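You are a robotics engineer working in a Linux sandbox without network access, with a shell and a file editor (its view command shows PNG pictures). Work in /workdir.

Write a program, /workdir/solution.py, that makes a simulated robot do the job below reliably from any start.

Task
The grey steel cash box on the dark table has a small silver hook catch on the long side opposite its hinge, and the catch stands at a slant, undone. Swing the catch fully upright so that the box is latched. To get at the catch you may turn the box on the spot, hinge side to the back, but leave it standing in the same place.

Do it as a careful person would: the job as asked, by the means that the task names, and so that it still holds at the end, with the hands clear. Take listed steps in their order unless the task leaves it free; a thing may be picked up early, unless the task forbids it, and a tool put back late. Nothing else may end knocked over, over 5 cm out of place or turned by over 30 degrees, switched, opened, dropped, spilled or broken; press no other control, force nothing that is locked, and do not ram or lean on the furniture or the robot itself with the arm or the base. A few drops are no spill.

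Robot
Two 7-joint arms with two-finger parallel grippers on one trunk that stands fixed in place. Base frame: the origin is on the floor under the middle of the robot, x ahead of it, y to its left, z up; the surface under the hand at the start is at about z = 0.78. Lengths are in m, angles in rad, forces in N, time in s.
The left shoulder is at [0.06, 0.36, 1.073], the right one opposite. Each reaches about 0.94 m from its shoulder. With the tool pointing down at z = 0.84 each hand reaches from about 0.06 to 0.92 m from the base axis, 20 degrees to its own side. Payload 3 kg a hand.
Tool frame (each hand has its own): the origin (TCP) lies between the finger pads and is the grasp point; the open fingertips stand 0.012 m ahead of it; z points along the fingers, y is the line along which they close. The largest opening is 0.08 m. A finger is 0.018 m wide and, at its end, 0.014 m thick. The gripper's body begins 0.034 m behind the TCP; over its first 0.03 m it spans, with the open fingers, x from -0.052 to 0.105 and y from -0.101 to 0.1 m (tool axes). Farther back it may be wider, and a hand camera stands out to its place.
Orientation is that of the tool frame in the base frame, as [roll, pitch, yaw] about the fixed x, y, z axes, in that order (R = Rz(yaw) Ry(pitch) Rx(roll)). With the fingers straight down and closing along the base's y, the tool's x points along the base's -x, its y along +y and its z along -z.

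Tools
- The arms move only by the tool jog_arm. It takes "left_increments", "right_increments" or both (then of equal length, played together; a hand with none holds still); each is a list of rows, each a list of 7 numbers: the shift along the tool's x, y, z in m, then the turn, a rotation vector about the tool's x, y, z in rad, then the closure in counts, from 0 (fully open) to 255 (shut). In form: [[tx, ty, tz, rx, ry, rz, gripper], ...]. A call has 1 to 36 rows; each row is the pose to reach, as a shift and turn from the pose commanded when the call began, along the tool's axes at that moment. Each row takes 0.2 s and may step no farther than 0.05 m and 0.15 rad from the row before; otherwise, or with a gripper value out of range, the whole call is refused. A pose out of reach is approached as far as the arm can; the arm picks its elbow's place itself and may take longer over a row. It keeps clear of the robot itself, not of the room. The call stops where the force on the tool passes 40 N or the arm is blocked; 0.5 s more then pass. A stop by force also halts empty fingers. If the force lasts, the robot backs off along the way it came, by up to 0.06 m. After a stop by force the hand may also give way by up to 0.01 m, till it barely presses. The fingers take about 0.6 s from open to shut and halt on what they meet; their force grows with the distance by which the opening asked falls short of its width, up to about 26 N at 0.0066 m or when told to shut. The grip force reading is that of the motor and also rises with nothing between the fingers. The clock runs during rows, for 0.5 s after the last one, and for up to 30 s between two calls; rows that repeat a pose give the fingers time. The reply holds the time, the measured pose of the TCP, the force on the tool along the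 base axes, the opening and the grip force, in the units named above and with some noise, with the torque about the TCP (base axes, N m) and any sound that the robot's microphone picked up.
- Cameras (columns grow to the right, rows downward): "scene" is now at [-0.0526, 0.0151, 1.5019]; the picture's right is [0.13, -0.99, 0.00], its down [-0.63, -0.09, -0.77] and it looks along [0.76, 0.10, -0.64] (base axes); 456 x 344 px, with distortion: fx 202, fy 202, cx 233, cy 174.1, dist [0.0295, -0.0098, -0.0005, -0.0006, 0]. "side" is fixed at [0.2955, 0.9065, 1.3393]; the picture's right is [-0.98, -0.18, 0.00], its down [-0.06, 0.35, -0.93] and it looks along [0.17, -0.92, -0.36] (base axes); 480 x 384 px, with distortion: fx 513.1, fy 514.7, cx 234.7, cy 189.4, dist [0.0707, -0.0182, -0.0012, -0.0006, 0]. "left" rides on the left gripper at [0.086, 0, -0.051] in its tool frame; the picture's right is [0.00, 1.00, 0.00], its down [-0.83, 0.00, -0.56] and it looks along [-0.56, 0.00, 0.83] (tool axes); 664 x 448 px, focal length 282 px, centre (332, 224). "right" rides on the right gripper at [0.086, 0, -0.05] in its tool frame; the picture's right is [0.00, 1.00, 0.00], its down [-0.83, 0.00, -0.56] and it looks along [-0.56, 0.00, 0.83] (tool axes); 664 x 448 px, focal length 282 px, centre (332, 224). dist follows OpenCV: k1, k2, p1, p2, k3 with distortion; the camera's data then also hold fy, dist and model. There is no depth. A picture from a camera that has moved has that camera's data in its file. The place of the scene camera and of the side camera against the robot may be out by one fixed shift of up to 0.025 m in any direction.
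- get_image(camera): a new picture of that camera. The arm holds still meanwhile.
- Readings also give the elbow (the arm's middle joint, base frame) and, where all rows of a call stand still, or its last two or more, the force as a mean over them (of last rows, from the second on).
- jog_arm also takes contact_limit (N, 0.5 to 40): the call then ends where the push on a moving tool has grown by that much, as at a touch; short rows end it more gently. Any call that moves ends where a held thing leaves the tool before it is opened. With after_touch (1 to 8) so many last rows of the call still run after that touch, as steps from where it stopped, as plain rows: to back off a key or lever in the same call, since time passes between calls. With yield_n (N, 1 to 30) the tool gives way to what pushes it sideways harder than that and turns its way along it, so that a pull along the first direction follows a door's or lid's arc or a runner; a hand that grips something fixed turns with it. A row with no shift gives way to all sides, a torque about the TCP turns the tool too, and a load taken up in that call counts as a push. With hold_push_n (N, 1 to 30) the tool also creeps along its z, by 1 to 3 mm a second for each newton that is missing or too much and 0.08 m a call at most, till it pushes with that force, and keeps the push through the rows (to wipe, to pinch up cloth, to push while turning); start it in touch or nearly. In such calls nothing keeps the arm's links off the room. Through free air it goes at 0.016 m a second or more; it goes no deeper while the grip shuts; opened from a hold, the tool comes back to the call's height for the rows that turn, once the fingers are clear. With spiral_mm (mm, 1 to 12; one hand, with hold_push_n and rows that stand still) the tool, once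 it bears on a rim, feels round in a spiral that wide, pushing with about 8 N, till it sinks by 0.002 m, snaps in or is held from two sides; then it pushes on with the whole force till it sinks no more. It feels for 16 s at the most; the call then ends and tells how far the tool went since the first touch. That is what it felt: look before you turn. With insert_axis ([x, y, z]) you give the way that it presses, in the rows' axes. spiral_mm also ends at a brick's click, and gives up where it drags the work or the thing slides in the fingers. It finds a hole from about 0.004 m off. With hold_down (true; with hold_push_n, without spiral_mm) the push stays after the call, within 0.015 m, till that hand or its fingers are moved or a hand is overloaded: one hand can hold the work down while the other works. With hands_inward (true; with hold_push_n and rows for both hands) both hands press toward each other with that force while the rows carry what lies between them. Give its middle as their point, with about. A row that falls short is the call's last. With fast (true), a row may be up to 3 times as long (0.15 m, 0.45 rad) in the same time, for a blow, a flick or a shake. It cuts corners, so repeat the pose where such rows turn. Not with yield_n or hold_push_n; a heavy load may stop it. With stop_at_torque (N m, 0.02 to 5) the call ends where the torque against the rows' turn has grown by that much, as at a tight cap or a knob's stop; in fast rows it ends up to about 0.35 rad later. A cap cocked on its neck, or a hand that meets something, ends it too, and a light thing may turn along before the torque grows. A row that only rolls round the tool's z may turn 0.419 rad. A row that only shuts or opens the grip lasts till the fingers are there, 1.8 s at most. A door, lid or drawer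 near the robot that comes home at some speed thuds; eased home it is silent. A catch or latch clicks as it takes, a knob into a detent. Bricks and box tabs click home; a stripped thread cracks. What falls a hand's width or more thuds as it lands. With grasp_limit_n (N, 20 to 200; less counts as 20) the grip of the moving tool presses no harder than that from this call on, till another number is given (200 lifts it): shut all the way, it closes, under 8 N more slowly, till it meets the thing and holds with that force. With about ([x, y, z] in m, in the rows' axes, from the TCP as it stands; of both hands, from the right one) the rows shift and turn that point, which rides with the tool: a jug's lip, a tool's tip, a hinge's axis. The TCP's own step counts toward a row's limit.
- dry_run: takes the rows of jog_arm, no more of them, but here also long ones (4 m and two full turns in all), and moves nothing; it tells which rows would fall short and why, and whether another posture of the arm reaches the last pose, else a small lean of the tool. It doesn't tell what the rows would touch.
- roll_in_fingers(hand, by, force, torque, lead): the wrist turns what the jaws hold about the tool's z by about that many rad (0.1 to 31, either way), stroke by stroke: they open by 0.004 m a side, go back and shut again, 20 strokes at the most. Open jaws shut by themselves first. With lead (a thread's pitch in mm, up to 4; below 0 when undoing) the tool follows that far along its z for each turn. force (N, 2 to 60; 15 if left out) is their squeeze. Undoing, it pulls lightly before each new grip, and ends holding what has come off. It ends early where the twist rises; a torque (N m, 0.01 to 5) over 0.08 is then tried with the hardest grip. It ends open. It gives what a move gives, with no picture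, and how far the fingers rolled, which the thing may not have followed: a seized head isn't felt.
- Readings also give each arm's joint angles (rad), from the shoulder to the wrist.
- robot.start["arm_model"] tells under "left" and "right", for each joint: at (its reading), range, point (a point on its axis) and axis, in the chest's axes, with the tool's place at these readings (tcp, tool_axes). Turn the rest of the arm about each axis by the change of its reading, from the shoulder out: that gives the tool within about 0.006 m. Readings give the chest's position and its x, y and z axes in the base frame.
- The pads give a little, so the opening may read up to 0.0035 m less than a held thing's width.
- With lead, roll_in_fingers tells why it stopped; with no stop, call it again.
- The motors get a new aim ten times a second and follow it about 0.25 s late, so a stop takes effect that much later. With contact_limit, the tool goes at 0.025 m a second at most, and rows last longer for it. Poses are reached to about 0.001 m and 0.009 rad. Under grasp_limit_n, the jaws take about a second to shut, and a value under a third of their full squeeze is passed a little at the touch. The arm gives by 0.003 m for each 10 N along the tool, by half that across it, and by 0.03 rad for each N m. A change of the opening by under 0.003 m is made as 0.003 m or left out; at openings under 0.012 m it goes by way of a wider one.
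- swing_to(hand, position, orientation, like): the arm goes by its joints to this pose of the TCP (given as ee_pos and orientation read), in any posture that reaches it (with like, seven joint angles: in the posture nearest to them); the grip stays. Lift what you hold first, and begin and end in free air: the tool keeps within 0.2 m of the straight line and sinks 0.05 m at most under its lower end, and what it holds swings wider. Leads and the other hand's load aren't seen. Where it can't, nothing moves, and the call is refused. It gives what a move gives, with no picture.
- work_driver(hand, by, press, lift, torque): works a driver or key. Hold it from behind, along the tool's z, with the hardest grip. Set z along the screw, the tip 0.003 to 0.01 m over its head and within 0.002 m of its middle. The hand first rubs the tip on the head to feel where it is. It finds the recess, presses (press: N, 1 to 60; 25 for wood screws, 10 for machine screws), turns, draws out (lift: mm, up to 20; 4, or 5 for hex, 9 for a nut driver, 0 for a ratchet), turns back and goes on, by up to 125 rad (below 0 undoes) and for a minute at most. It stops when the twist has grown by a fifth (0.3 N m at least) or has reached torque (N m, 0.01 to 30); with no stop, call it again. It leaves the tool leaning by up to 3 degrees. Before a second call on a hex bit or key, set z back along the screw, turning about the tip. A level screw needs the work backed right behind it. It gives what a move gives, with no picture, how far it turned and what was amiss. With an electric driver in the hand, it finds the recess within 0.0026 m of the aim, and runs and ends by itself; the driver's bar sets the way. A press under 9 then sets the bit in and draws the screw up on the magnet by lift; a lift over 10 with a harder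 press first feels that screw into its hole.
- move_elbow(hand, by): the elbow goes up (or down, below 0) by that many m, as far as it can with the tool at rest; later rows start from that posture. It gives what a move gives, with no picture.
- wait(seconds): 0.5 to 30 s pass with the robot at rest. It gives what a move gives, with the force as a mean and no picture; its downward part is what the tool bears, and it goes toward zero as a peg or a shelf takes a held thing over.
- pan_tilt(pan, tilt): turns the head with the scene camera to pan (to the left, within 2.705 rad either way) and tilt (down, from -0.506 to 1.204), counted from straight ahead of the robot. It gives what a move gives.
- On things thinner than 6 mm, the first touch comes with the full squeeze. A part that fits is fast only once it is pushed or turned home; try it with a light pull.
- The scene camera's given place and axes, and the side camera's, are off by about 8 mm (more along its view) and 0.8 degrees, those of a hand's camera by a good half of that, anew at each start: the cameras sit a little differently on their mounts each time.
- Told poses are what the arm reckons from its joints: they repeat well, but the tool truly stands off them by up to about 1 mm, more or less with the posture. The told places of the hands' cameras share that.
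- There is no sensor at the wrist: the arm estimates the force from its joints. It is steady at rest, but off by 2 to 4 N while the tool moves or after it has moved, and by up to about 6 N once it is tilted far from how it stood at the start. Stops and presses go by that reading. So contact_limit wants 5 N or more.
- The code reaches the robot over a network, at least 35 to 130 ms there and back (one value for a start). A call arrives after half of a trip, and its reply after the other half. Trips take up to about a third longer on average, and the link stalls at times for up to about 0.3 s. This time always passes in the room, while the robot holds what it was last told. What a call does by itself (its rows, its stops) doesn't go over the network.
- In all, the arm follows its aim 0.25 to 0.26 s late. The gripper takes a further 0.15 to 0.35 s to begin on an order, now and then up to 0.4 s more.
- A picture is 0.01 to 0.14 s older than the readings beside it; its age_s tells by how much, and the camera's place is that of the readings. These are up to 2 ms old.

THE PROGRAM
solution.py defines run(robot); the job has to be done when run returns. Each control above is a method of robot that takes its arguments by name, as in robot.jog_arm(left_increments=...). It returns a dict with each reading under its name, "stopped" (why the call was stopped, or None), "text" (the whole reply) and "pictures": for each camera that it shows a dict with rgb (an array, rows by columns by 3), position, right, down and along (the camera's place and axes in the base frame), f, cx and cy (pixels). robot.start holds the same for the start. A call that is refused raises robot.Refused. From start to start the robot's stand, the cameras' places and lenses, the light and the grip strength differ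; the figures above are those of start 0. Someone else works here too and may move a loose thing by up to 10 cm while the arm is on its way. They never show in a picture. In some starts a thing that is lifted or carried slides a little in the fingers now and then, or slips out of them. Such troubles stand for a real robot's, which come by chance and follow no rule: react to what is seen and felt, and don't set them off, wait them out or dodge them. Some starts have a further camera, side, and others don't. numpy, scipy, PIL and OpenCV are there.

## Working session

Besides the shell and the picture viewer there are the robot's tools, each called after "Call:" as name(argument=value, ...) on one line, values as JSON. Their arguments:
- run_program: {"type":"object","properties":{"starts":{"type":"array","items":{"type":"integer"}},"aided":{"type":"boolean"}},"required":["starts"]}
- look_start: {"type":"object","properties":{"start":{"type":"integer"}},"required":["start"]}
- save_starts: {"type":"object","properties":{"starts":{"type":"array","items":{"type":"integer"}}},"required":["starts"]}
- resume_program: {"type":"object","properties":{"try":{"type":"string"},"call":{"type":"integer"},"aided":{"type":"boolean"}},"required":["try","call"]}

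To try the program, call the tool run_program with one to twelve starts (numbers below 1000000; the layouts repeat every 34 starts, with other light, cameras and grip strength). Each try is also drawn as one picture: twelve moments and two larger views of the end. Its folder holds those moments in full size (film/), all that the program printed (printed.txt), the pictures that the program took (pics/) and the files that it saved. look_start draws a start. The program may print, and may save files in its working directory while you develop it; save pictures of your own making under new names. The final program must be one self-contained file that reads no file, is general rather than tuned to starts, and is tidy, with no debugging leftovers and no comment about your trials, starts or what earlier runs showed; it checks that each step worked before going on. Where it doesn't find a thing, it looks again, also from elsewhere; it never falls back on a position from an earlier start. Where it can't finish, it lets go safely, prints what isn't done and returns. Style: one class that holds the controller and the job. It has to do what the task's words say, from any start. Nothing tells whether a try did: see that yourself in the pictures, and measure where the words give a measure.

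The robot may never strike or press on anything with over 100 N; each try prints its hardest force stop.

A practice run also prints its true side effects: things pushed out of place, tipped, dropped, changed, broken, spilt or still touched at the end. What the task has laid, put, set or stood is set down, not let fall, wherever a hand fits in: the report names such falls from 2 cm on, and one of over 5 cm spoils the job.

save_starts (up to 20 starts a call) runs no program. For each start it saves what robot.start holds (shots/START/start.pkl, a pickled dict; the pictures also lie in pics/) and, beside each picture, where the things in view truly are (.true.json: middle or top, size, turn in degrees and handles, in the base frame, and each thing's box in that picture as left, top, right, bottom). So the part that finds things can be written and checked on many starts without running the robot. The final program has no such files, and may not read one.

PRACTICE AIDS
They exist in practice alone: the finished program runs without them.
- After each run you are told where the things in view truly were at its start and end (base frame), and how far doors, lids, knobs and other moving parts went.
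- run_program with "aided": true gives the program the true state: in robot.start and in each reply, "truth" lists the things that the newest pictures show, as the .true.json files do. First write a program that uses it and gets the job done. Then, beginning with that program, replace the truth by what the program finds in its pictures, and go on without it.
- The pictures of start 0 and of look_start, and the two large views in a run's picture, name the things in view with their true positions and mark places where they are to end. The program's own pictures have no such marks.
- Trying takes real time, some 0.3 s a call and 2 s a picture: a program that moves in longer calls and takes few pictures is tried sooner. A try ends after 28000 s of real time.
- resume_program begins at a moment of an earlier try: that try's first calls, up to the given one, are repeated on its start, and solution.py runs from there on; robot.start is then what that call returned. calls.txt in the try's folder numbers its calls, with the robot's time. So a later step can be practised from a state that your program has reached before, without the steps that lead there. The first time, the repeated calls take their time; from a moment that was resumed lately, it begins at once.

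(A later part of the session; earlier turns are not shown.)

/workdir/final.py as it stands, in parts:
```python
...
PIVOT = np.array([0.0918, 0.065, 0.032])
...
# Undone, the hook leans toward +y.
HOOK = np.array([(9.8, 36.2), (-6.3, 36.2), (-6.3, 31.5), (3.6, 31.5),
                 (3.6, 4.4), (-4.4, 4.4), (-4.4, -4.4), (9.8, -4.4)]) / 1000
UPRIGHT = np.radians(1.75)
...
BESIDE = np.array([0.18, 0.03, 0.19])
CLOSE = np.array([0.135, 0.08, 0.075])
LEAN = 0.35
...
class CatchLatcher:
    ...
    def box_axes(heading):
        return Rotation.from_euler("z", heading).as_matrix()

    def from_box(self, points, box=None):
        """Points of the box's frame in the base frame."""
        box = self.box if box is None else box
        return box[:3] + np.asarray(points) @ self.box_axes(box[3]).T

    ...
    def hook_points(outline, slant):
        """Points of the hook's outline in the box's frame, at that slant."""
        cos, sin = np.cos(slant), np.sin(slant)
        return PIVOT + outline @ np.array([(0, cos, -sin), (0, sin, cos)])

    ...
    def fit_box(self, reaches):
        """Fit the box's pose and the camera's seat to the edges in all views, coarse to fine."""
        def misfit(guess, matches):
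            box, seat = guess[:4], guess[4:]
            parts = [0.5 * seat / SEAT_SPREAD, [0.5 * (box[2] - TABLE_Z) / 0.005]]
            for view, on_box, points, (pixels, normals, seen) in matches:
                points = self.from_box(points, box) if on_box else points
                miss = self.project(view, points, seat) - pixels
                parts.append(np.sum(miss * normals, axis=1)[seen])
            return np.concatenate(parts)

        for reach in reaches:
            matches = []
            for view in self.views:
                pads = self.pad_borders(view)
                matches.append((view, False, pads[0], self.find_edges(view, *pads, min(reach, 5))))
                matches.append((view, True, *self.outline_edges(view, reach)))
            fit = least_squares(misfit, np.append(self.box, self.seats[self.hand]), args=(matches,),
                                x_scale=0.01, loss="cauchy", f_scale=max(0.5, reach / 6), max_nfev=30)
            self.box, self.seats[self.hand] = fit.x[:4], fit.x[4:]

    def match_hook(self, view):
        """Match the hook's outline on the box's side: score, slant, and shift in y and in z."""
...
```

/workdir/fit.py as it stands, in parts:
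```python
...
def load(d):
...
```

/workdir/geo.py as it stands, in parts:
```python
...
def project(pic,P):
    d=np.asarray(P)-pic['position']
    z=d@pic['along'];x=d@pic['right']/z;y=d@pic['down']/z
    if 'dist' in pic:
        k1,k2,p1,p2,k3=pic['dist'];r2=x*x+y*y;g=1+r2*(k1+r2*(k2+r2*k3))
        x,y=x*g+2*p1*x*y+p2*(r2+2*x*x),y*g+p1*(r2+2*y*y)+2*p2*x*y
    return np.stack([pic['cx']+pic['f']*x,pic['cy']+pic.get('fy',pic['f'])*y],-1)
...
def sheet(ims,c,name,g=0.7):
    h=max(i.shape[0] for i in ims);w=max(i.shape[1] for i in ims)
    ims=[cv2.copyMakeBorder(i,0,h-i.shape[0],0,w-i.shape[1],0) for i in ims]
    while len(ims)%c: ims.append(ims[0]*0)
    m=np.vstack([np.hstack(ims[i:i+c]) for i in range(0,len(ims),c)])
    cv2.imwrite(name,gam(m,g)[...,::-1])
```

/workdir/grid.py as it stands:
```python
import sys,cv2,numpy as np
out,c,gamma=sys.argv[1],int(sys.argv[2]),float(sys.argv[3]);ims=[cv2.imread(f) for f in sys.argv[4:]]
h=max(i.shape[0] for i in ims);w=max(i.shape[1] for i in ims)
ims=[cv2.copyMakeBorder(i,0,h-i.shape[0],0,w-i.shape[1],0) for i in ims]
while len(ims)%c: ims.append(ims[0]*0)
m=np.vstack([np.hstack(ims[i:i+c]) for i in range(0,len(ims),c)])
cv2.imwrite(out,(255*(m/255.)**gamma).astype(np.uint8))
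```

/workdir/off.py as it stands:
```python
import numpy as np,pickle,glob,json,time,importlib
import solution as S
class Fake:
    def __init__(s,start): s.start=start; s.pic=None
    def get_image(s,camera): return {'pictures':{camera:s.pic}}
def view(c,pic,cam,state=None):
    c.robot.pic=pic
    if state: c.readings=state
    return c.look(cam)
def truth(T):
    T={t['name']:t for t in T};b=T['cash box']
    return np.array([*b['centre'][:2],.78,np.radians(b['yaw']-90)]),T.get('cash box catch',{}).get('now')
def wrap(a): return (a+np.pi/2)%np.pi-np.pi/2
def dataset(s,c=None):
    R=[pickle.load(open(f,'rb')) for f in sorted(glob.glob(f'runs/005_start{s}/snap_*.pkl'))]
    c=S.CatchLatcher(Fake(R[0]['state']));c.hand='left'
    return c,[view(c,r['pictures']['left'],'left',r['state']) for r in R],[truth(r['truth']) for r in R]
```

Call:
run_program(starts=[40,41,42])

```text
start 40: the program ran to its end; ended at 40 s after 20 calls; force stops 0; side effects: none; picture: runs/007_start40/film.png
truly, at the start (base frame, m): cash box catch middle [0.488, -0.062, 0.821], turned to 42.0 degrees (shut 0.0, open 80.0); cash box lid middle [0.6, -0.099, 0.861], turned to -0.0 degrees (shut 0.0, open 105.0); cash box middle [0.6, -0.1, 0.806], turned -150.0 degrees; storage box left latch middle [0.769, -0.386, 0.926], turned to -0.0 degrees (shut 0.0, open 120.0); charging stand middle [0.85, 0.45, 0.826], turned -90.0 degrees
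truly, at the end (base frame, m): cash box catch middle [0.497, -0.056, 0.827], turned to 0.0 degrees (shut 0.0, open 80.0); cash box lid middle [0.6, -0.099, 0.861], turned to -0.0 degrees (shut 0.0, open 105.0); storage box left latch middle [0.769, -0.386, 0.926], turned to -0.0 degrees (shut 0.0, open 120.0); cash box middle [0.601, -0.1, 0.806], turned -150.0 degrees; puzzle cube top layer middle [0.653, -0.602, 0.828], turned to 0.0 degrees (shut 0.0, open 360.0); storage box middle [0.78, -0.531, 0.855], turned -86.0 degrees; puzzle cube middle layer middle [0.653, -0.602, 0.808], turned to 0.0 degrees (shut 0.0, open 360.0); puzzle cube middle [0.653, -0.602, 0.789], turned -69.0 degrees; storage box right latch middle [0.791, -0.679, 0.927], turned to 11.0 degrees (shut 0.0, open 120.0); hand fan rotor middle [0.667, -0.672, 0.795], turned to 0.0 degrees (shut 0.0, open 360.0); hand fan middle [0.665, -0.709, 0.802], turned -93.0 degrees
truly, parts that move: cash box catch turns from 0 (shut) to 80 (open) degrees: 42 at the start, -0 to 42 on the way, 0 at the end; cash box lid turns from 0 (shut) to 105 (open) degrees: -0 at the start, -0 to -0 on the way, -0 at the end; storage box left latch turns from 0 (shut) to 120 (open) degrees: -0 at the start, -0 to -0 on the way, -0 at the end; puzzle cube top layer turns from 0 (shut) to 360 (open) degrees: 0 at the start, 0 to 0 on the way, 0 at the end; puzzle cube middle layer turns from 0 (shut) to 360 (open) degrees: 0 at the start, 0 to 0 on the way, 0 at the end; storage box right latch turns from 0 (shut) to 120 (open) degrees: 11 at the start, 11 to 11 on the way, 11 at the end; hand fan rotor turns from 0 (shut) to 360 (open) degrees: 0 at the start, 0 to 0 on the way, 0 at the end
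The catch stands upright; the box is latched.
box [599.5 -99.9 779.8] 120.1 | sh1.00 | box [ 599.2 -100.8  780.5] 119.3 | sh1.00 | sh1.00 | hook sc0.60 41.5d sl-0.3 ri0.0 | e[ 0.1  0.  -1.1] F2 | hook sc0.52 42.0d sl-0.6 ri0.9 | e[-0.3 -0.4 -0. ] F1 | hook sc0.46 42.5d sl0.3 ri0.3 | e[ 0.3 -0.5 -0.8] F1 | e[-0.4 -0.4 -0.8] F2 | e[-0.2  1.2 -0.5] F5 | e[ 0.   0.1 -0.9] F1 | e[ 0.3 -0.2 -0.8] F1 | hook sc0.54 -1.0d sl-0.3 ri0.6 | hook sc0.57 0.5d sl-1.5 ri1.2 t 40.0

start 41: the program ran to its end; ended at 39 s after 20 calls; force stops 0; side effects: none; picture: runs/007_start41/film.png
truly, at the start (base frame, m): cash box catch middle [0.438, -0.012, 0.821], turned to 42.0 degrees (shut 0.0, open 80.0); storage box left latch middle [0.719, -0.336, 0.926], turned to -0.0 degrees (shut 0.0, open 120.0); storage box middle [0.73, -0.481, 0.855], turned -86.0 degrees; puzzle cube top layer middle [0.603, -0.552, 0.828], turned to 0.0 degrees (shut 0.0, open 360.0); puzzle cube middle layer middle [0.603, -0.552, 0.808], turned to 0.0 degrees (shut 0.0, open 360.0); cash box lid middle [0.55, -0.049, 0.861], turned to -0.0 degrees (shut 0.0, open 105.0); puzzle cube middle [0.603, -0.552, 0.789], turned -69.0 degrees; cash box middle [0.55, -0.05, 0.806], turned -150.0 degrees; storage box right latch middle [0.741, -0.629, 0.927], turned to 11.0 degrees (shut 0.0, open 120.0); hand fan rotor middle [0.617, -0.622, 0.795], turned to 0.0 degrees (shut 0.0, open 360.0); hand fan middle [0.615, -0.659, 0.802], turned -93.0 degrees; charging stand middle [0.8, 0.5, 0.826], turned -90.0 degrees
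truly, at the end (base frame, m): cash box catch middle [0.447, -0.006, 0.827], turned to 0.0 degrees (shut 0.0, open 80.0); storage box left latch middle [0.719, -0.336, 0.926], turned to -0.0 degrees (shut 0.0, open 120.0); cash box lid middle [0.55, -0.049, 0.861], turned to -0.0 degrees (shut 0.0, open 105.0); puzzle cube top layer middle [0.603, -0.552, 0.828], turned to 0.0 degrees (shut 0.0, open 360.0); storage box middle [0.73, -0.481, 0.855], turned -86.0 degrees; cash box middle [0.551, -0.05, 0.806], turned -150.0 degrees; puzzle cube middle layer middle [0.603, -0.552, 0.808], turned to 0.0 degrees (shut 0.0, open 360.0); storage box right latch middle [0.741, -0.629, 0.927], turned to 11.0 degrees (shut 0.0, open 120.0); puzzle cube middle [0.603, -0.552, 0.789], turned -69.0 degrees; hand fan rotor middle [0.617, -0.622, 0.795], turned to 0.0 degrees (shut 0.0, open 360.0); hand fan middle [0.615, -0.659, 0.802], turned -93.0 degrees; hand fan button middle [0.612, -0.7, 0.814], slid to -0.0 (shut 0.0, open 0.001); eraser middle [0.655, -0.714, 0.786], turned -102.0 degrees
truly, parts that move: cash box catch turns from 0 (shut) to 80 (open) degrees: 42 at the start, -0 to 42 on the way, 0 at the end; storage box left latch turns from 0 (shut) to 120 (open) degrees: -0 at the start, -0 to -0 on the way, -0 at the end; puzzle cube top layer turns from 0 (shut) to 360 (open) degrees: 0 at the start, 0 to 0 on the way, 0 at the end; puzzle cube middle layer turns from 0 (shut) to 360 (open) degrees: 0 at the start, 0 to 0 on the way, 0 at the end; cash box lid turns from 0 (shut) to 105 (open) degrees: -0 at the start, -0 to -0 on the way, -0 at the end; storage box right latch turns from 0 (shut) to 120 (open) degrees: 11 at the start, 11 to 11 on the way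, 11 at the end; hand fan rotor turns from 0 (shut) to 360 (open) degrees: 0 at the start, 0 to 0 on the way, 0 at the end; hand fan button slides from 0 (shut) to 1 (open) mm: -0 at the start, -0 to -0 on the way, -0 at the end
The catch stands upright; the box is latched.
box [549.2 -49.7 779.3] 119.9 | sh0.99 | box [549.2 -50.4 779.7] 120.0 | sh0.99 | sh0.99 | hook sc0.56 41.5d sl-0.6 ri-0.3 | e[ 0.5  0.2 -0.3] F2 | hook sc0.50 42.0d sl-0.9 ri0.3 | e[ 0.2 -0.1 -0.2] F1 | hook sc0.48 41.5d sl1.2 ri-0.9 | e[ 0.6  0.1 -0.6] F2 | e[0.1 0.3 0.4] F1 | e[0.1 1.2 0.2] F3 | e[0.3 0.4 0.4] F1 | e[0.4 0.3 0.5] F1 | hook sc0.50 0.5d sl-1.2 ri0.0 | hook sc0.53 -1.0d sl0.3 ri-0.3 t 39.3

start 42: the program ran to its end; ended at 40 s after 20 calls; force stops 0; side effects: none; picture: runs/007_start42/film.png
truly, at the start (base frame, m): cash box catch middle [0.488, -0.012, 0.821], turned to 42.0 degrees (shut 0.0, open 80.0); cash box lid middle [0.6, -0.049, 0.861], turned to -0.0 degrees (shut 0.0, open 105.0); storage box left latch middle [0.769, -0.336, 0.926], turned to -0.0 degrees (shut 0.0, open 120.0); cash box middle [0.6, -0.05, 0.806], turned -150.0 degrees; puzzle cube top layer middle [0.653, -0.552, 0.828], turned to 0.0 degrees (shut 0.0, open 360.0); storage box middle [0.78, -0.481, 0.855], turned -86.0 degrees
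truly, at the end (base frame, m): cash box catch middle [0.496, -0.006, 0.827], turned to 0.0 degrees (shut 0.0, open 80.0); cash box lid middle [0.6, -0.049, 0.861], turned to -0.0 degrees (shut 0.0, open 105.0); storage box left latch middle [0.769, -0.336, 0.926], turned to -0.0 degrees (shut 0.0, open 120.0); cash box middle [0.601, -0.05, 0.806], turned -150.0 degrees; puzzle cube top layer middle [0.653, -0.552, 0.828], turned to 0.0 degrees (shut 0.0, open 360.0); puzzle cube middle layer middle [0.653, -0.552, 0.808], turned to 0.0 degrees (shut 0.0, open 360.0); storage box middle [0.78, -0.481, 0.855], turned -86.0 degrees; puzzle cube middle [0.653, -0.552, 0.789], turned -69.0 degrees; storage box right latch middle [0.791, -0.629, 0.927], turned to 11.0 degrees (shut 0.0, open 120.0); hand fan rotor middle [0.666, -0.623, 0.795], turned to 0.0 degrees (shut 0.0, open 360.0); hand fan middle [0.664, -0.659, 0.802], turned -93.0 degrees; hand fan button middle [0.662, -0.701, 0.814], slid to -0.0 (shut 0.0, open 0.001)
truly, parts that move: cash box catch turns from 0 (shut) to 80 (open) degrees: 42 at the start, -0 to 42 on the way, 0 at the end; cash box lid turns from 0 (shut) to 105 (open) degrees: -0 at the start, -0 to -0 on the way, -0 at the end; storage box left latch turns from 0 (shut) to 120 (open) degrees: -0 at the start, -0 to -0 on the way, -0 at the end; puzzle cube top layer turns from 0 (shut) to 360 (open) degrees: 0 at the start, 0 to 0 on the way, 0 at the end; puzzle cube middle layer turns from 0 (shut) to 360 (open) degrees: 0 at the start, 0 to 0 on the way, 0 at the end; storage box right latch turns from 0 (shut) to 120 (open) degrees: 11 at the start, 11 to 11 on the way, 11 at the end; hand fan rotor turns from 0 (shut) to 360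 (open) degrees: 0 at the start, 0 to 0 on the way, 0 at the end; hand fan button slides from 0 (shut) to 1 (open) mm: -0 at the start, -0 to -0 on the way, -0 at the end
The catch stands upright; the box is latched.
box [598.8 -50.4 779.9] 119.9 | sh0.94 | box [598.9 -50.7 779.9] 120.1 | sh0.94 | sh0.97 | hook sc0.46 41.5d sl-0.3 ri-0.3 | e[ 1.  -0.1  0.3] F2 | hook sc0.52 42.0d sl-0.6 ri0.6 | e[ 0.3 -0.2 -0.1] F1 | hook sc0.54 41.5d sl1.8 ri-0.6 | e[ 0.4 -0.1 -0.1] F1 | e[0.5 0.1 0.3] F2 | e[0.2 1.3 0.3] F3 | e[-0.1  0.   0.4] F1 | e[ 0.7  0.1 -0.4] F3 | hook sc0.61 -1.5d sl0.0 ri0.0 | hook sc0.54 0.5d sl-1.5 ri0.9 t 39.6
```

View /workdir/runs/007_start40/film.png

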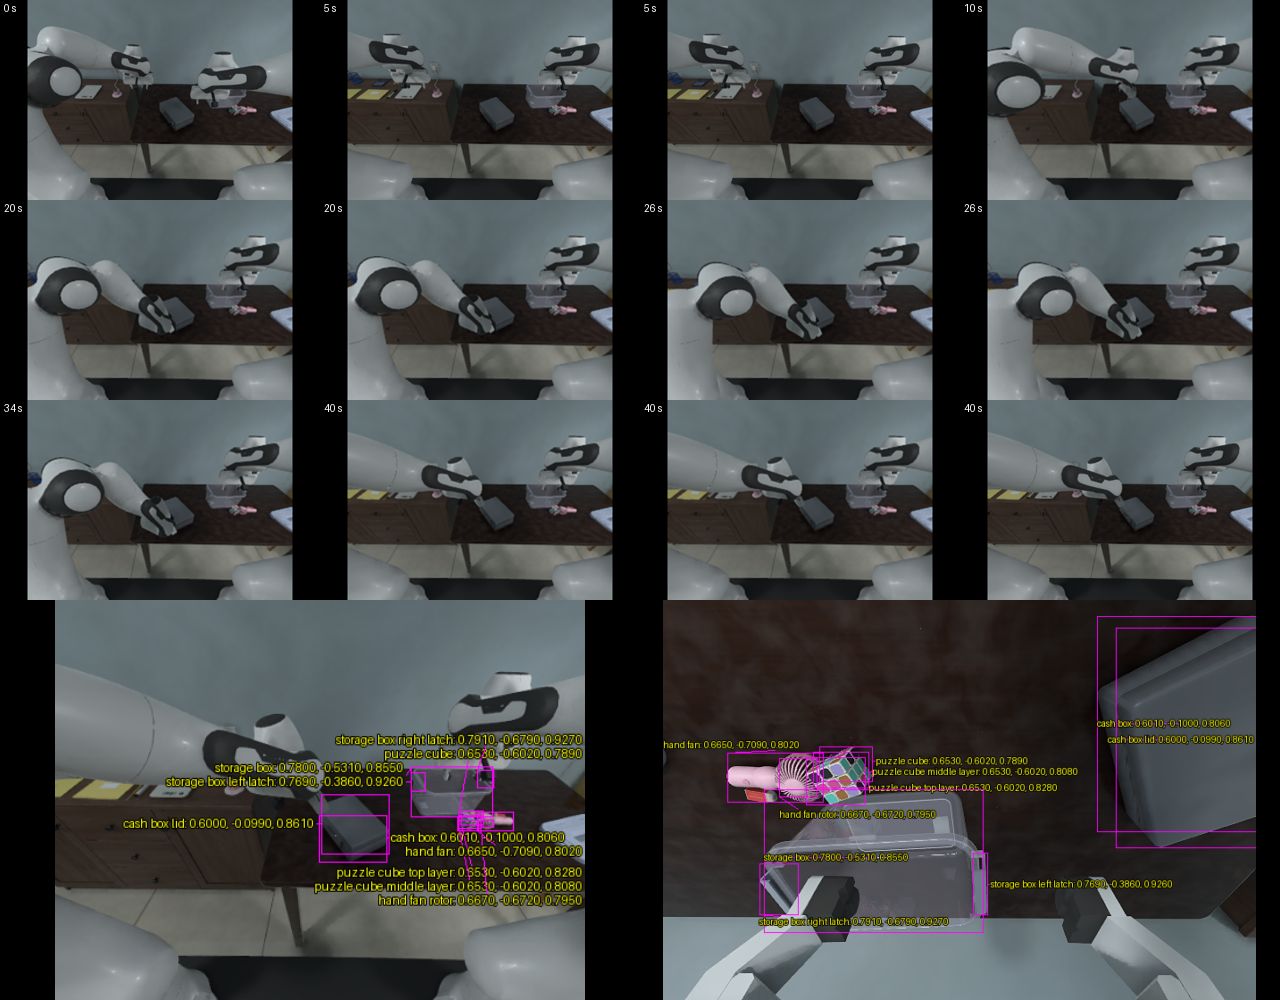

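```bash
cd /workdir && cat runs/007_start40/calls.txt | cut -c1-150; python3 grid.py v/g.png 3 0.7 $(ls runs/007_start42/pics/*left.png | tail -n 6)
```

```text
1 2.5 s jog_arm
2 4.5 s jog_arm
3 4.7 s get_image
4 9.8 s jog_arm
5 9.9 s get_image
6 12.8 s jog_arm
7 13.0 s get_image
8 19.8 s jog_arm
9 19.9 s get_image
10 23.1 s jog_arm
11 23.2 s get_image
12 25.7 s jog_arm
13 29.1 s jog_arm
14 30.5 s jog_arm
15 33.5 s jog_arm
16 35.1 s jog_arm
17 35.2 s get_image
18 37.4 s jog_arm
19 37.5 s get_image
20 40.0 s jog_arm
```

View /workdir/v/g.png

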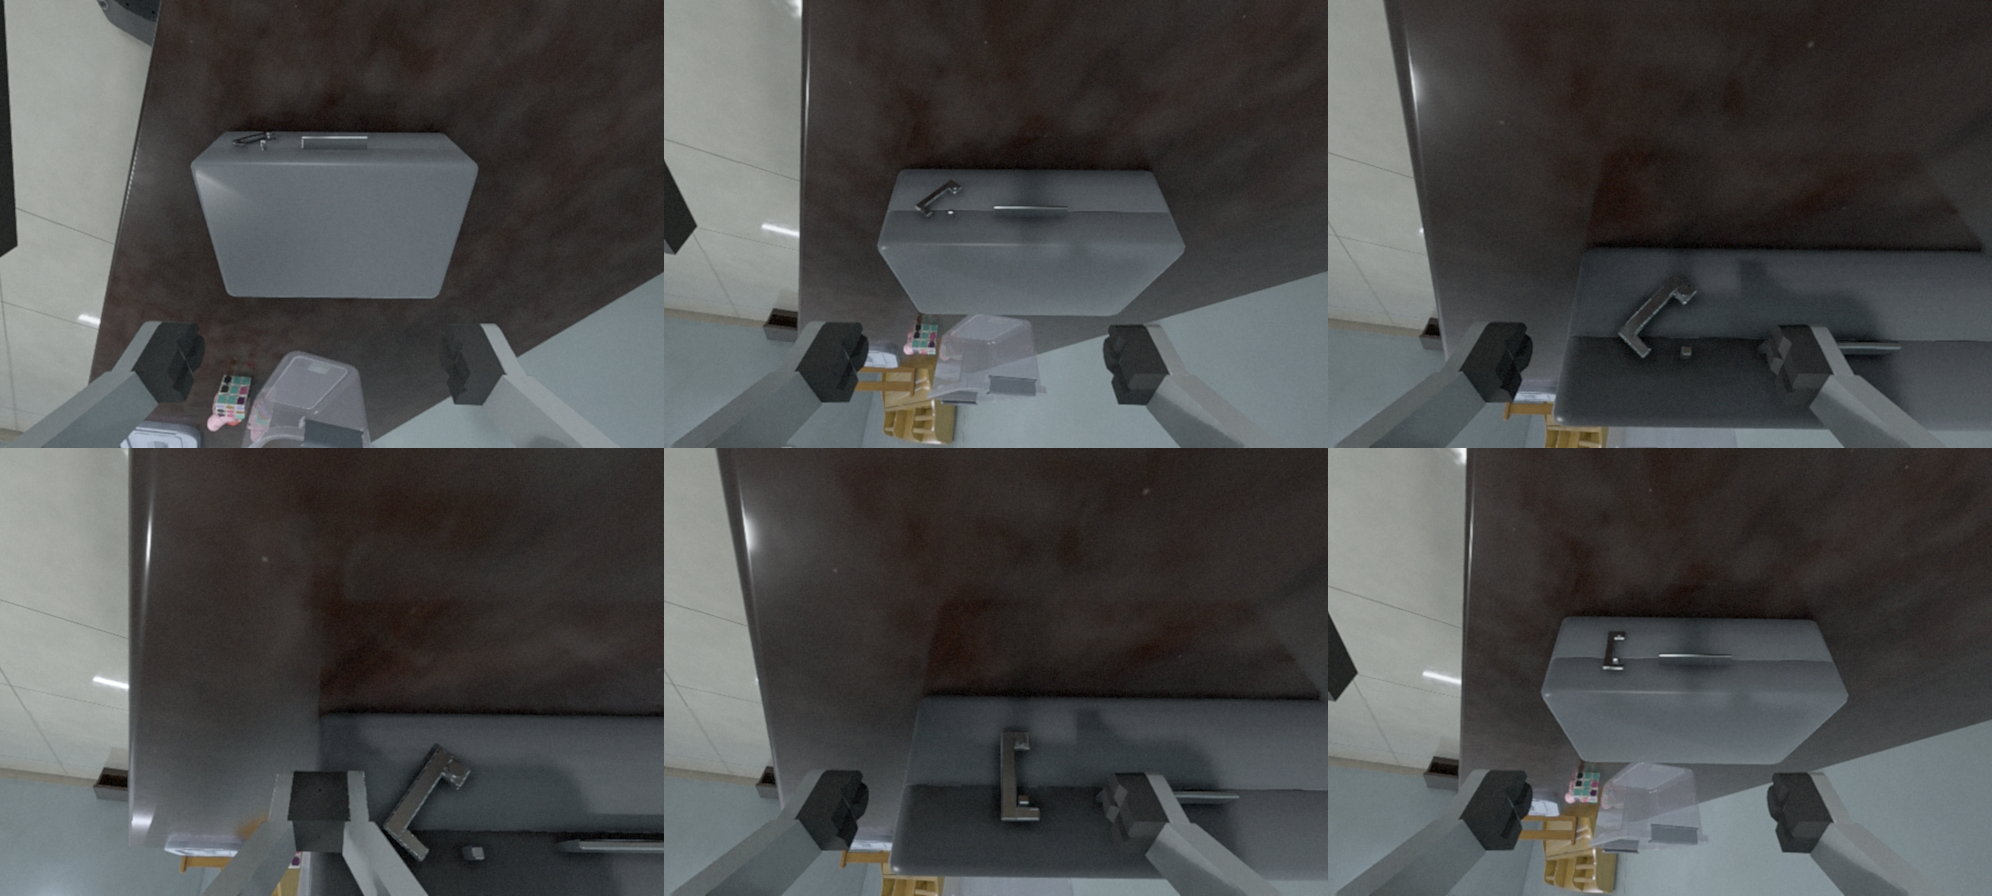

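```bash
cd /workdir && cat > t10.py <<'E'
from off import *
import cv2
from geo import sheet
np.set_printoptions(suppress=True,linewidth=200)
sh,M=pickle.load(open('cal1.pkl','rb'))
ims=[]
for s in range(2,14):
    c,V,T=dataset(s);c.box=T[0][0].copy();c.seats['left']=M[s].copy();c.views=V[:2];c.fit_box((4,3))
    v=V[10];r=c.match_hook(v);seat=c.seats['left'].copy();box=c.box.copy()
    c.box=T[10][0].copy();c.seats['left']=M[s].copy();r2=c.match_hook(v)
    print(s,T[10][1],np.degrees([r[1],r2[1]]),np.round((seat-M[s])[3:]*57.3,2),np.round(np.degrees(T[10][0][3]),1))
    if T[10][1]<3:
        cell=.0001;y,z=np.mgrid[.05:.09:cell,.02:.075:cell]
        px=c.project(v,c.from_box(np.dstack([np.full_like(y,S.PIVOT[0]),y,z])))
        im=cv2.remap(v['rgb'],(px-.5).astype(np.float32),None,cv2.INTER_CUBIC);im=np.clip(im*(110/np.median(im)),0,255).astype(np.uint8)
        P=(c.hook_points(S.HOOK,r2[1])[:,1:]+r2[2:]-[.05,.02])/cell
        cv2.polylines(im,[P[:,::-1].astype(np.int32)],True,(255,255,0),1)
        ims.append(np.ascontiguousarray(im.transpose(1,0,2)[::-1]))
sheet(ims,3,'v/g.png',1)
E
python3 t10.py
```

```text
2 17.2 [18. 18.] [-0.1  -0.31  0.05] -240.0
3 15.3 [15.5 16. ] [-0.18 -0.13  0.08] -240.0
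4 2.3 [3.5 3. ] [-0.11 -0.33  0.14] -240.0
5 0.0 [1. 1.] [-0.05 -0.21  0.16] -240.0
6 0.0 [0. 0.] [-0.17 -0.4   0.22] -240.0
7 2.5 [3.  2.5] [-0.07 -0.39  0.02] -241.0
8 0.8 [0. 0.] [ 0.11 -0.1   0.02] -240.0
9 18.6 [19.5 19.5] [-0.11 -0.31  0.29] -240.0
10 14.9 [15. 15.] [-0.01  0.2  -0.53] -240.0
11 0.0 [0. 0.] [-0.15 -0.17  0.03] -240.0
12 15.2 [16. 16.] [-0.08 -0.29  0.11] -240.0
13 19.1 [19. 19.] [-0.13 -0.04 -0.03] -240.0
```

View /workdir/v/g.png

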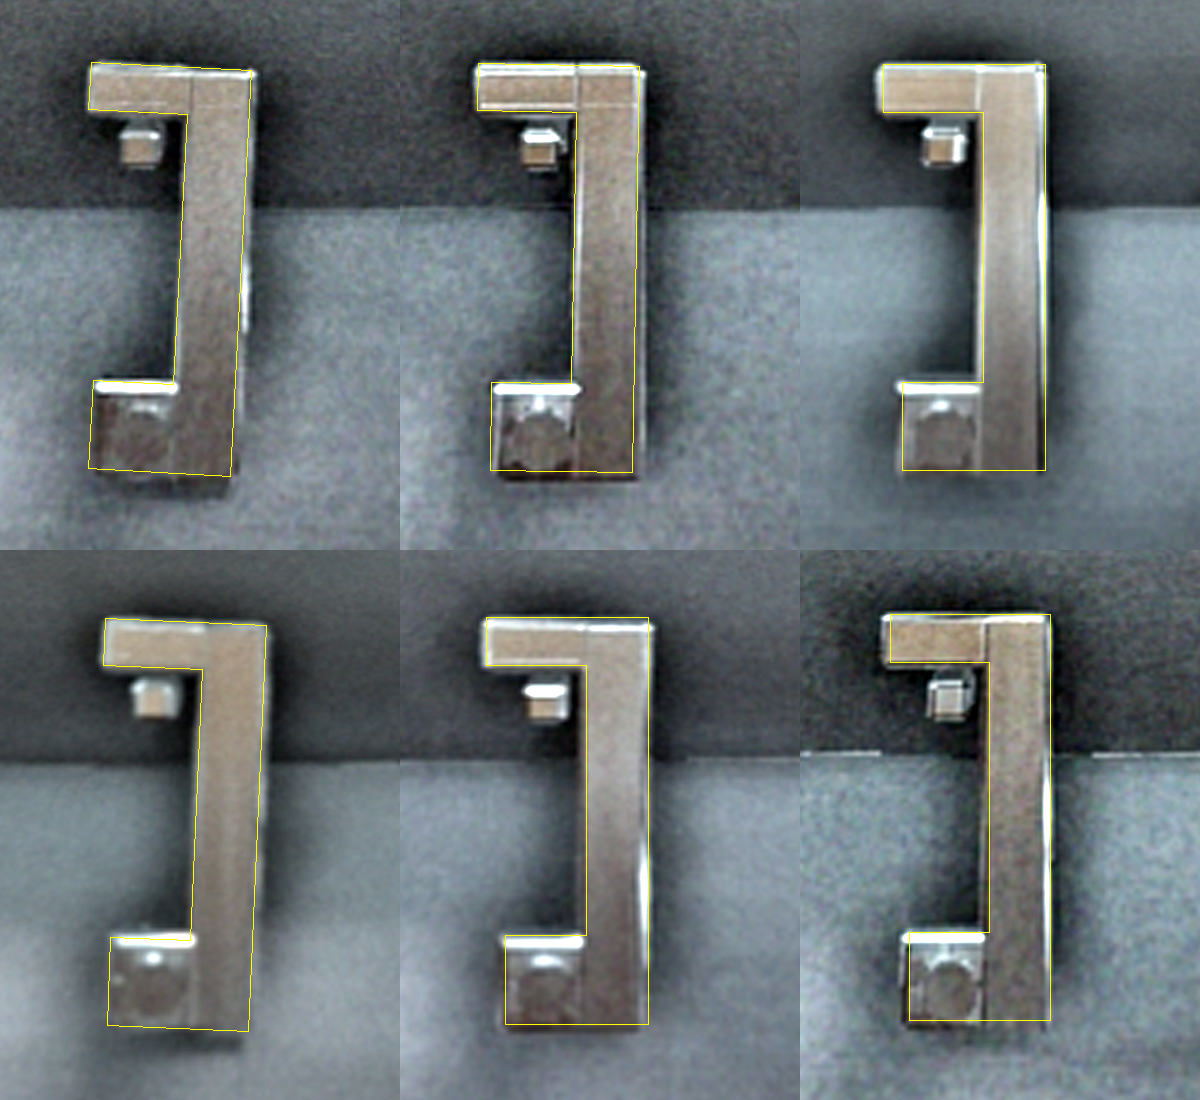

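```bash
cd /workdir && cat > t11.py <<'E'
from off import *
np.set_printoptions(suppress=True,linewidth=200)
sh,M=pickle.load(open('cal1.pkl','rb'))
DS=[]
for s in range(2,14):
    c,V,T=dataset(s);c.box=T[0][0].copy();c.seats['left']=M[s].copy();c.views=V[:2];c.fit_box((4,3));DS.append((c,V,T))
def H(o,i,t,top,tb,b,f): return np.array([(o,top),(-t,top),(-t,tb),(i,tb),(i,b),(-f,b),(-f,-f),(o,-f)])/1e3
for par in ((9.8,3.6,6.3,36.2,31.5,4.4,4.4),(10,3.1,6.8,36.3,31.3,4.9,4.9),(10.2,2.9,7,36.5,31.2,5,5)):
    S.HOOK=H(*par);print(par)
    for i in(1,2,4,10):
        R=np.array([(*c.match_hook(V[i]),T[i][1]) for c,V,T in DS]);e=np.degrees(R[:,1])-R[:,4]
        print(i,'sc',R[:,0].min().round(2),R[:,0].mean().round(2),'ang',e.round(1),'sl',(R[:,2]*1e3).mean().round(1),(R[:,2]*1e3).std().round(1),'ri',(R[:,3]*1e3).mean().round(1),(R[:,3]*1e3).std().round(1))
E
python3 t11.py
```

```text
(9.8, 3.6, 6.3, 36.2, 31.5, 4.4, 4.4)
1 sc 0.42 0.48 ang [-0.5 -0.5 -1.  -1.  -0.5 -1.   0.   0.5 -0.5 -0.5 -0.5  0.5] sl -0.8 0.2 ri -0.7 0.2
2 sc 0.42 0.46 ang [-0.5  0.   0.   0.   0.   0.   0.5  0.   0.   0.   0.   0.5] sl -0.6 0.7 ri 0.7 0.4
4 sc 0.45 0.51 ang [-2.  -0.5 -0.5  0.   0.  -2.  -2.  -0.5  0.  -0.5  0.  -0.5] sl 0.5 0.8 ri -0.4 0.5
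10 sc 0.47 0.56 ang [ 0.8  0.2  1.2  1.   0.   0.5 -0.8  0.9  0.1  0.   0.8 -0.1] sl -2.4 1.3 ri 0.2 0.3
(10, 3.1, 6.8, 36.3, 31.3, 4.9, 4.9)
1 sc 0.44 0.48 ang [-1.  -1.5 -0.5 -1.   0.  -0.5 -1.   0.  -1.  -0.5  0.  -0.5] sl -1.5 0.6 ri 0.5 0.6
2 sc 0.41 0.48 ang [ 0.   0.   0.   0.   0.5  0.   0.   0.5 -0.5  0.   0.5 -0.5] sl -0.3 0.7 ri 0.3 0.2
4 sc 0.54 0.61 ang [-1.   0.   0.  -0.5  0.  -0.5 -0.5  0.  -0.5  0.  -0.5 -0.5] sl 0.3 0.4 ri -0.2 0.3
10 sc 0.45 0.59 ang [-0.2 -0.3  0.2  0.  -0.5 -0.5 -0.8 -0.1  0.1  0.5 -1.2 -0.1] sl -1.9 1.2 ri 0.0 0.2
(10.2, 2.9, 7, 36.5, 31.2, 5, 5)
1 sc 0.43 0.49 ang [-1.  -0.5 -1.  -0.5  0.   0.  -0.5 -0.5 -1.  -0.5  1.  -0.5] sl -1.3 0.6 ri 0.7 0.8
2 sc 0.45 0.51 ang [ 0.   0.   0.  -0.5  0.   0.5  0.5  0.5  1.   0.   0.5  0. ] sl -0.3 0.7 ri 0.2 0.2
4 sc 0.55 0.63 ang [-0.5  0.5  0.   0.   0.  -0.5 -0.5  0.  -0.5  0.   0.   0. ] sl 0.3 0.4 ri -0.2 0.3
10 sc 0.49 0.6 ang [-0.7 -0.3  0.2  0.5  0.   0.  -0.8 -0.6 -1.4  0.5 -0.7 -0.1] sl -1.8 1.3 ri 0.0 0.2
```

```bash
cd /workdir && python3 - <<'E'
s=open('final.py').read()
s=s.replace("""HOOK = np.array([(9.8, 36.2), (-6.3, 36.2), (-6.3, 31.5), (3.6, 31.5),
                 (3.6, 4.4), (-4.4, 4.4), (-4.4, -4.4), (9.8, -4.4)]) / 1000""","""HOOK = np.array([(10.1, 36.4), (-6.9, 36.4), (-6.9, 31.2), (3.0, 31.2),
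                 (3.0, 5.0), (-5.0, 5.0), (-5.0, -5.0), (10.1, -5.0)]) / 1000""")
s=s.replace("CLOSE = np.array([0.135, 0.08, 0.075])","CLOSE = np.array([0.135, 0.075, 0.075])")
s=s.replace("""            fit = least_squares(misfit, np.append(self.box, self.seats[self.hand]), args=(matches,),
                                x_scale=0.01, loss="cauchy", f_scale=max(0.5, reach / 6), max_nfev=30)
""","""            guess = np.append(self.box, self.seats[self.hand])
            fit = least_squares(misfit, guess, args=(matches,), x_scale=0.01, loss="cauchy",
                                f_scale=max(0.5, reach / 6), max_nfev=30)
""")
open('final.py','w').write(s)
E
cat > stress.py <<'E'


class Stress(CatchLatcher):
    def say(s, t): s.log.append(t)
    def match_hook(s, v):
        r = super().match_hook(v); s.say(f"hook {r[0]:.2f} {np.degrees(r[1]):.1f}d {r[2]*1e3:.1f} {r[3]*1e3:.1f}"); return r
    def outline_share(s, v):
        r = super().outline_share(v); s.say(f"sh{r:.2f}"); return r
    def fault(s, stage):
        if s.case[0] != stage: return
        d = np.array(s.case[1], float); s.case = ('', None); s.say('FAULT')
        old = s.box.copy(); s.box = np.append(s.from_box((d[0], d[1], 0)), old[3] + d[2])
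        Q = s.box_axes(d[2]); mv = lambda p: s.box[:3] + Q @ (p - old[:3])
        for v in s.views:
            v['position'] = mv(v['position']); v['axes'] = Q @ v['axes']; v['tool'] = (mv(v['tool'][0]), Q @ v['tool'][1])
    def survey(s):
        s.fault('sight')
        if s.case[0] == 'far':
            s.case = ('', None); s.box[3] += np.pi; s.hand = 'right'
        if s.case[0] == 'right': s.hand = 'right'
        s.say('survey ' + s.hand); r = super().survey(); s.fault('survey'); return r
    def inspect_side(s):
        r = super().inspect_side(); s.fault('side'); return r
    def sweep(s, a):
        s.fault('close'); s.say('sweep'); super().sweep(a)
    def find_footprints(s, v, *a):
        r = super().find_footprints(v, *a); s.say(f"{v['camera']}{[np.round(f[:2],2).tolist() for f in r]}")
        return [] if s.case[0] == 'blind' and v['camera'] == 'scene' else r
def run(robot):
    c = Stress(robot); c.log = []
    c.case = min(CASES.items(), key=lambda kv: np.hypot(*(np.array(kv[0]) - robot.start['left_ee_pos'][:2])))[1]
    print('CASE', c.case)
    try: c.run()
    finally: print(' | '.join(c.log))
E
cat > mks.py <<'E'
import pickle,sys
cases=eval(sys.argv[1])
C={tuple(pickle.load(open(f'shots/{s}/start.pkl','rb'))['left_ee_pos'][:2]):c for s,c in cases.items()}
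open('solution.py','w').write(open('final.py').read()+f'\nCASES={C!r}\n'+open('stress.py').read())
E
python3 mks.py "{26:('sight',(-.08,.06,.3)),27:('survey',(-.1,0,0)),28:('survey',(0,.012,0)),29:('side',(-.07,0,0)),30:('side',(-.035,.02,0)),31:('side',(.012,0,0)),32:('close',(-.008,0,0)),33:('far',None),34:('right',None),35:('blind',None)}"; python3 -c "import solution"
```

```text
(no output)
```

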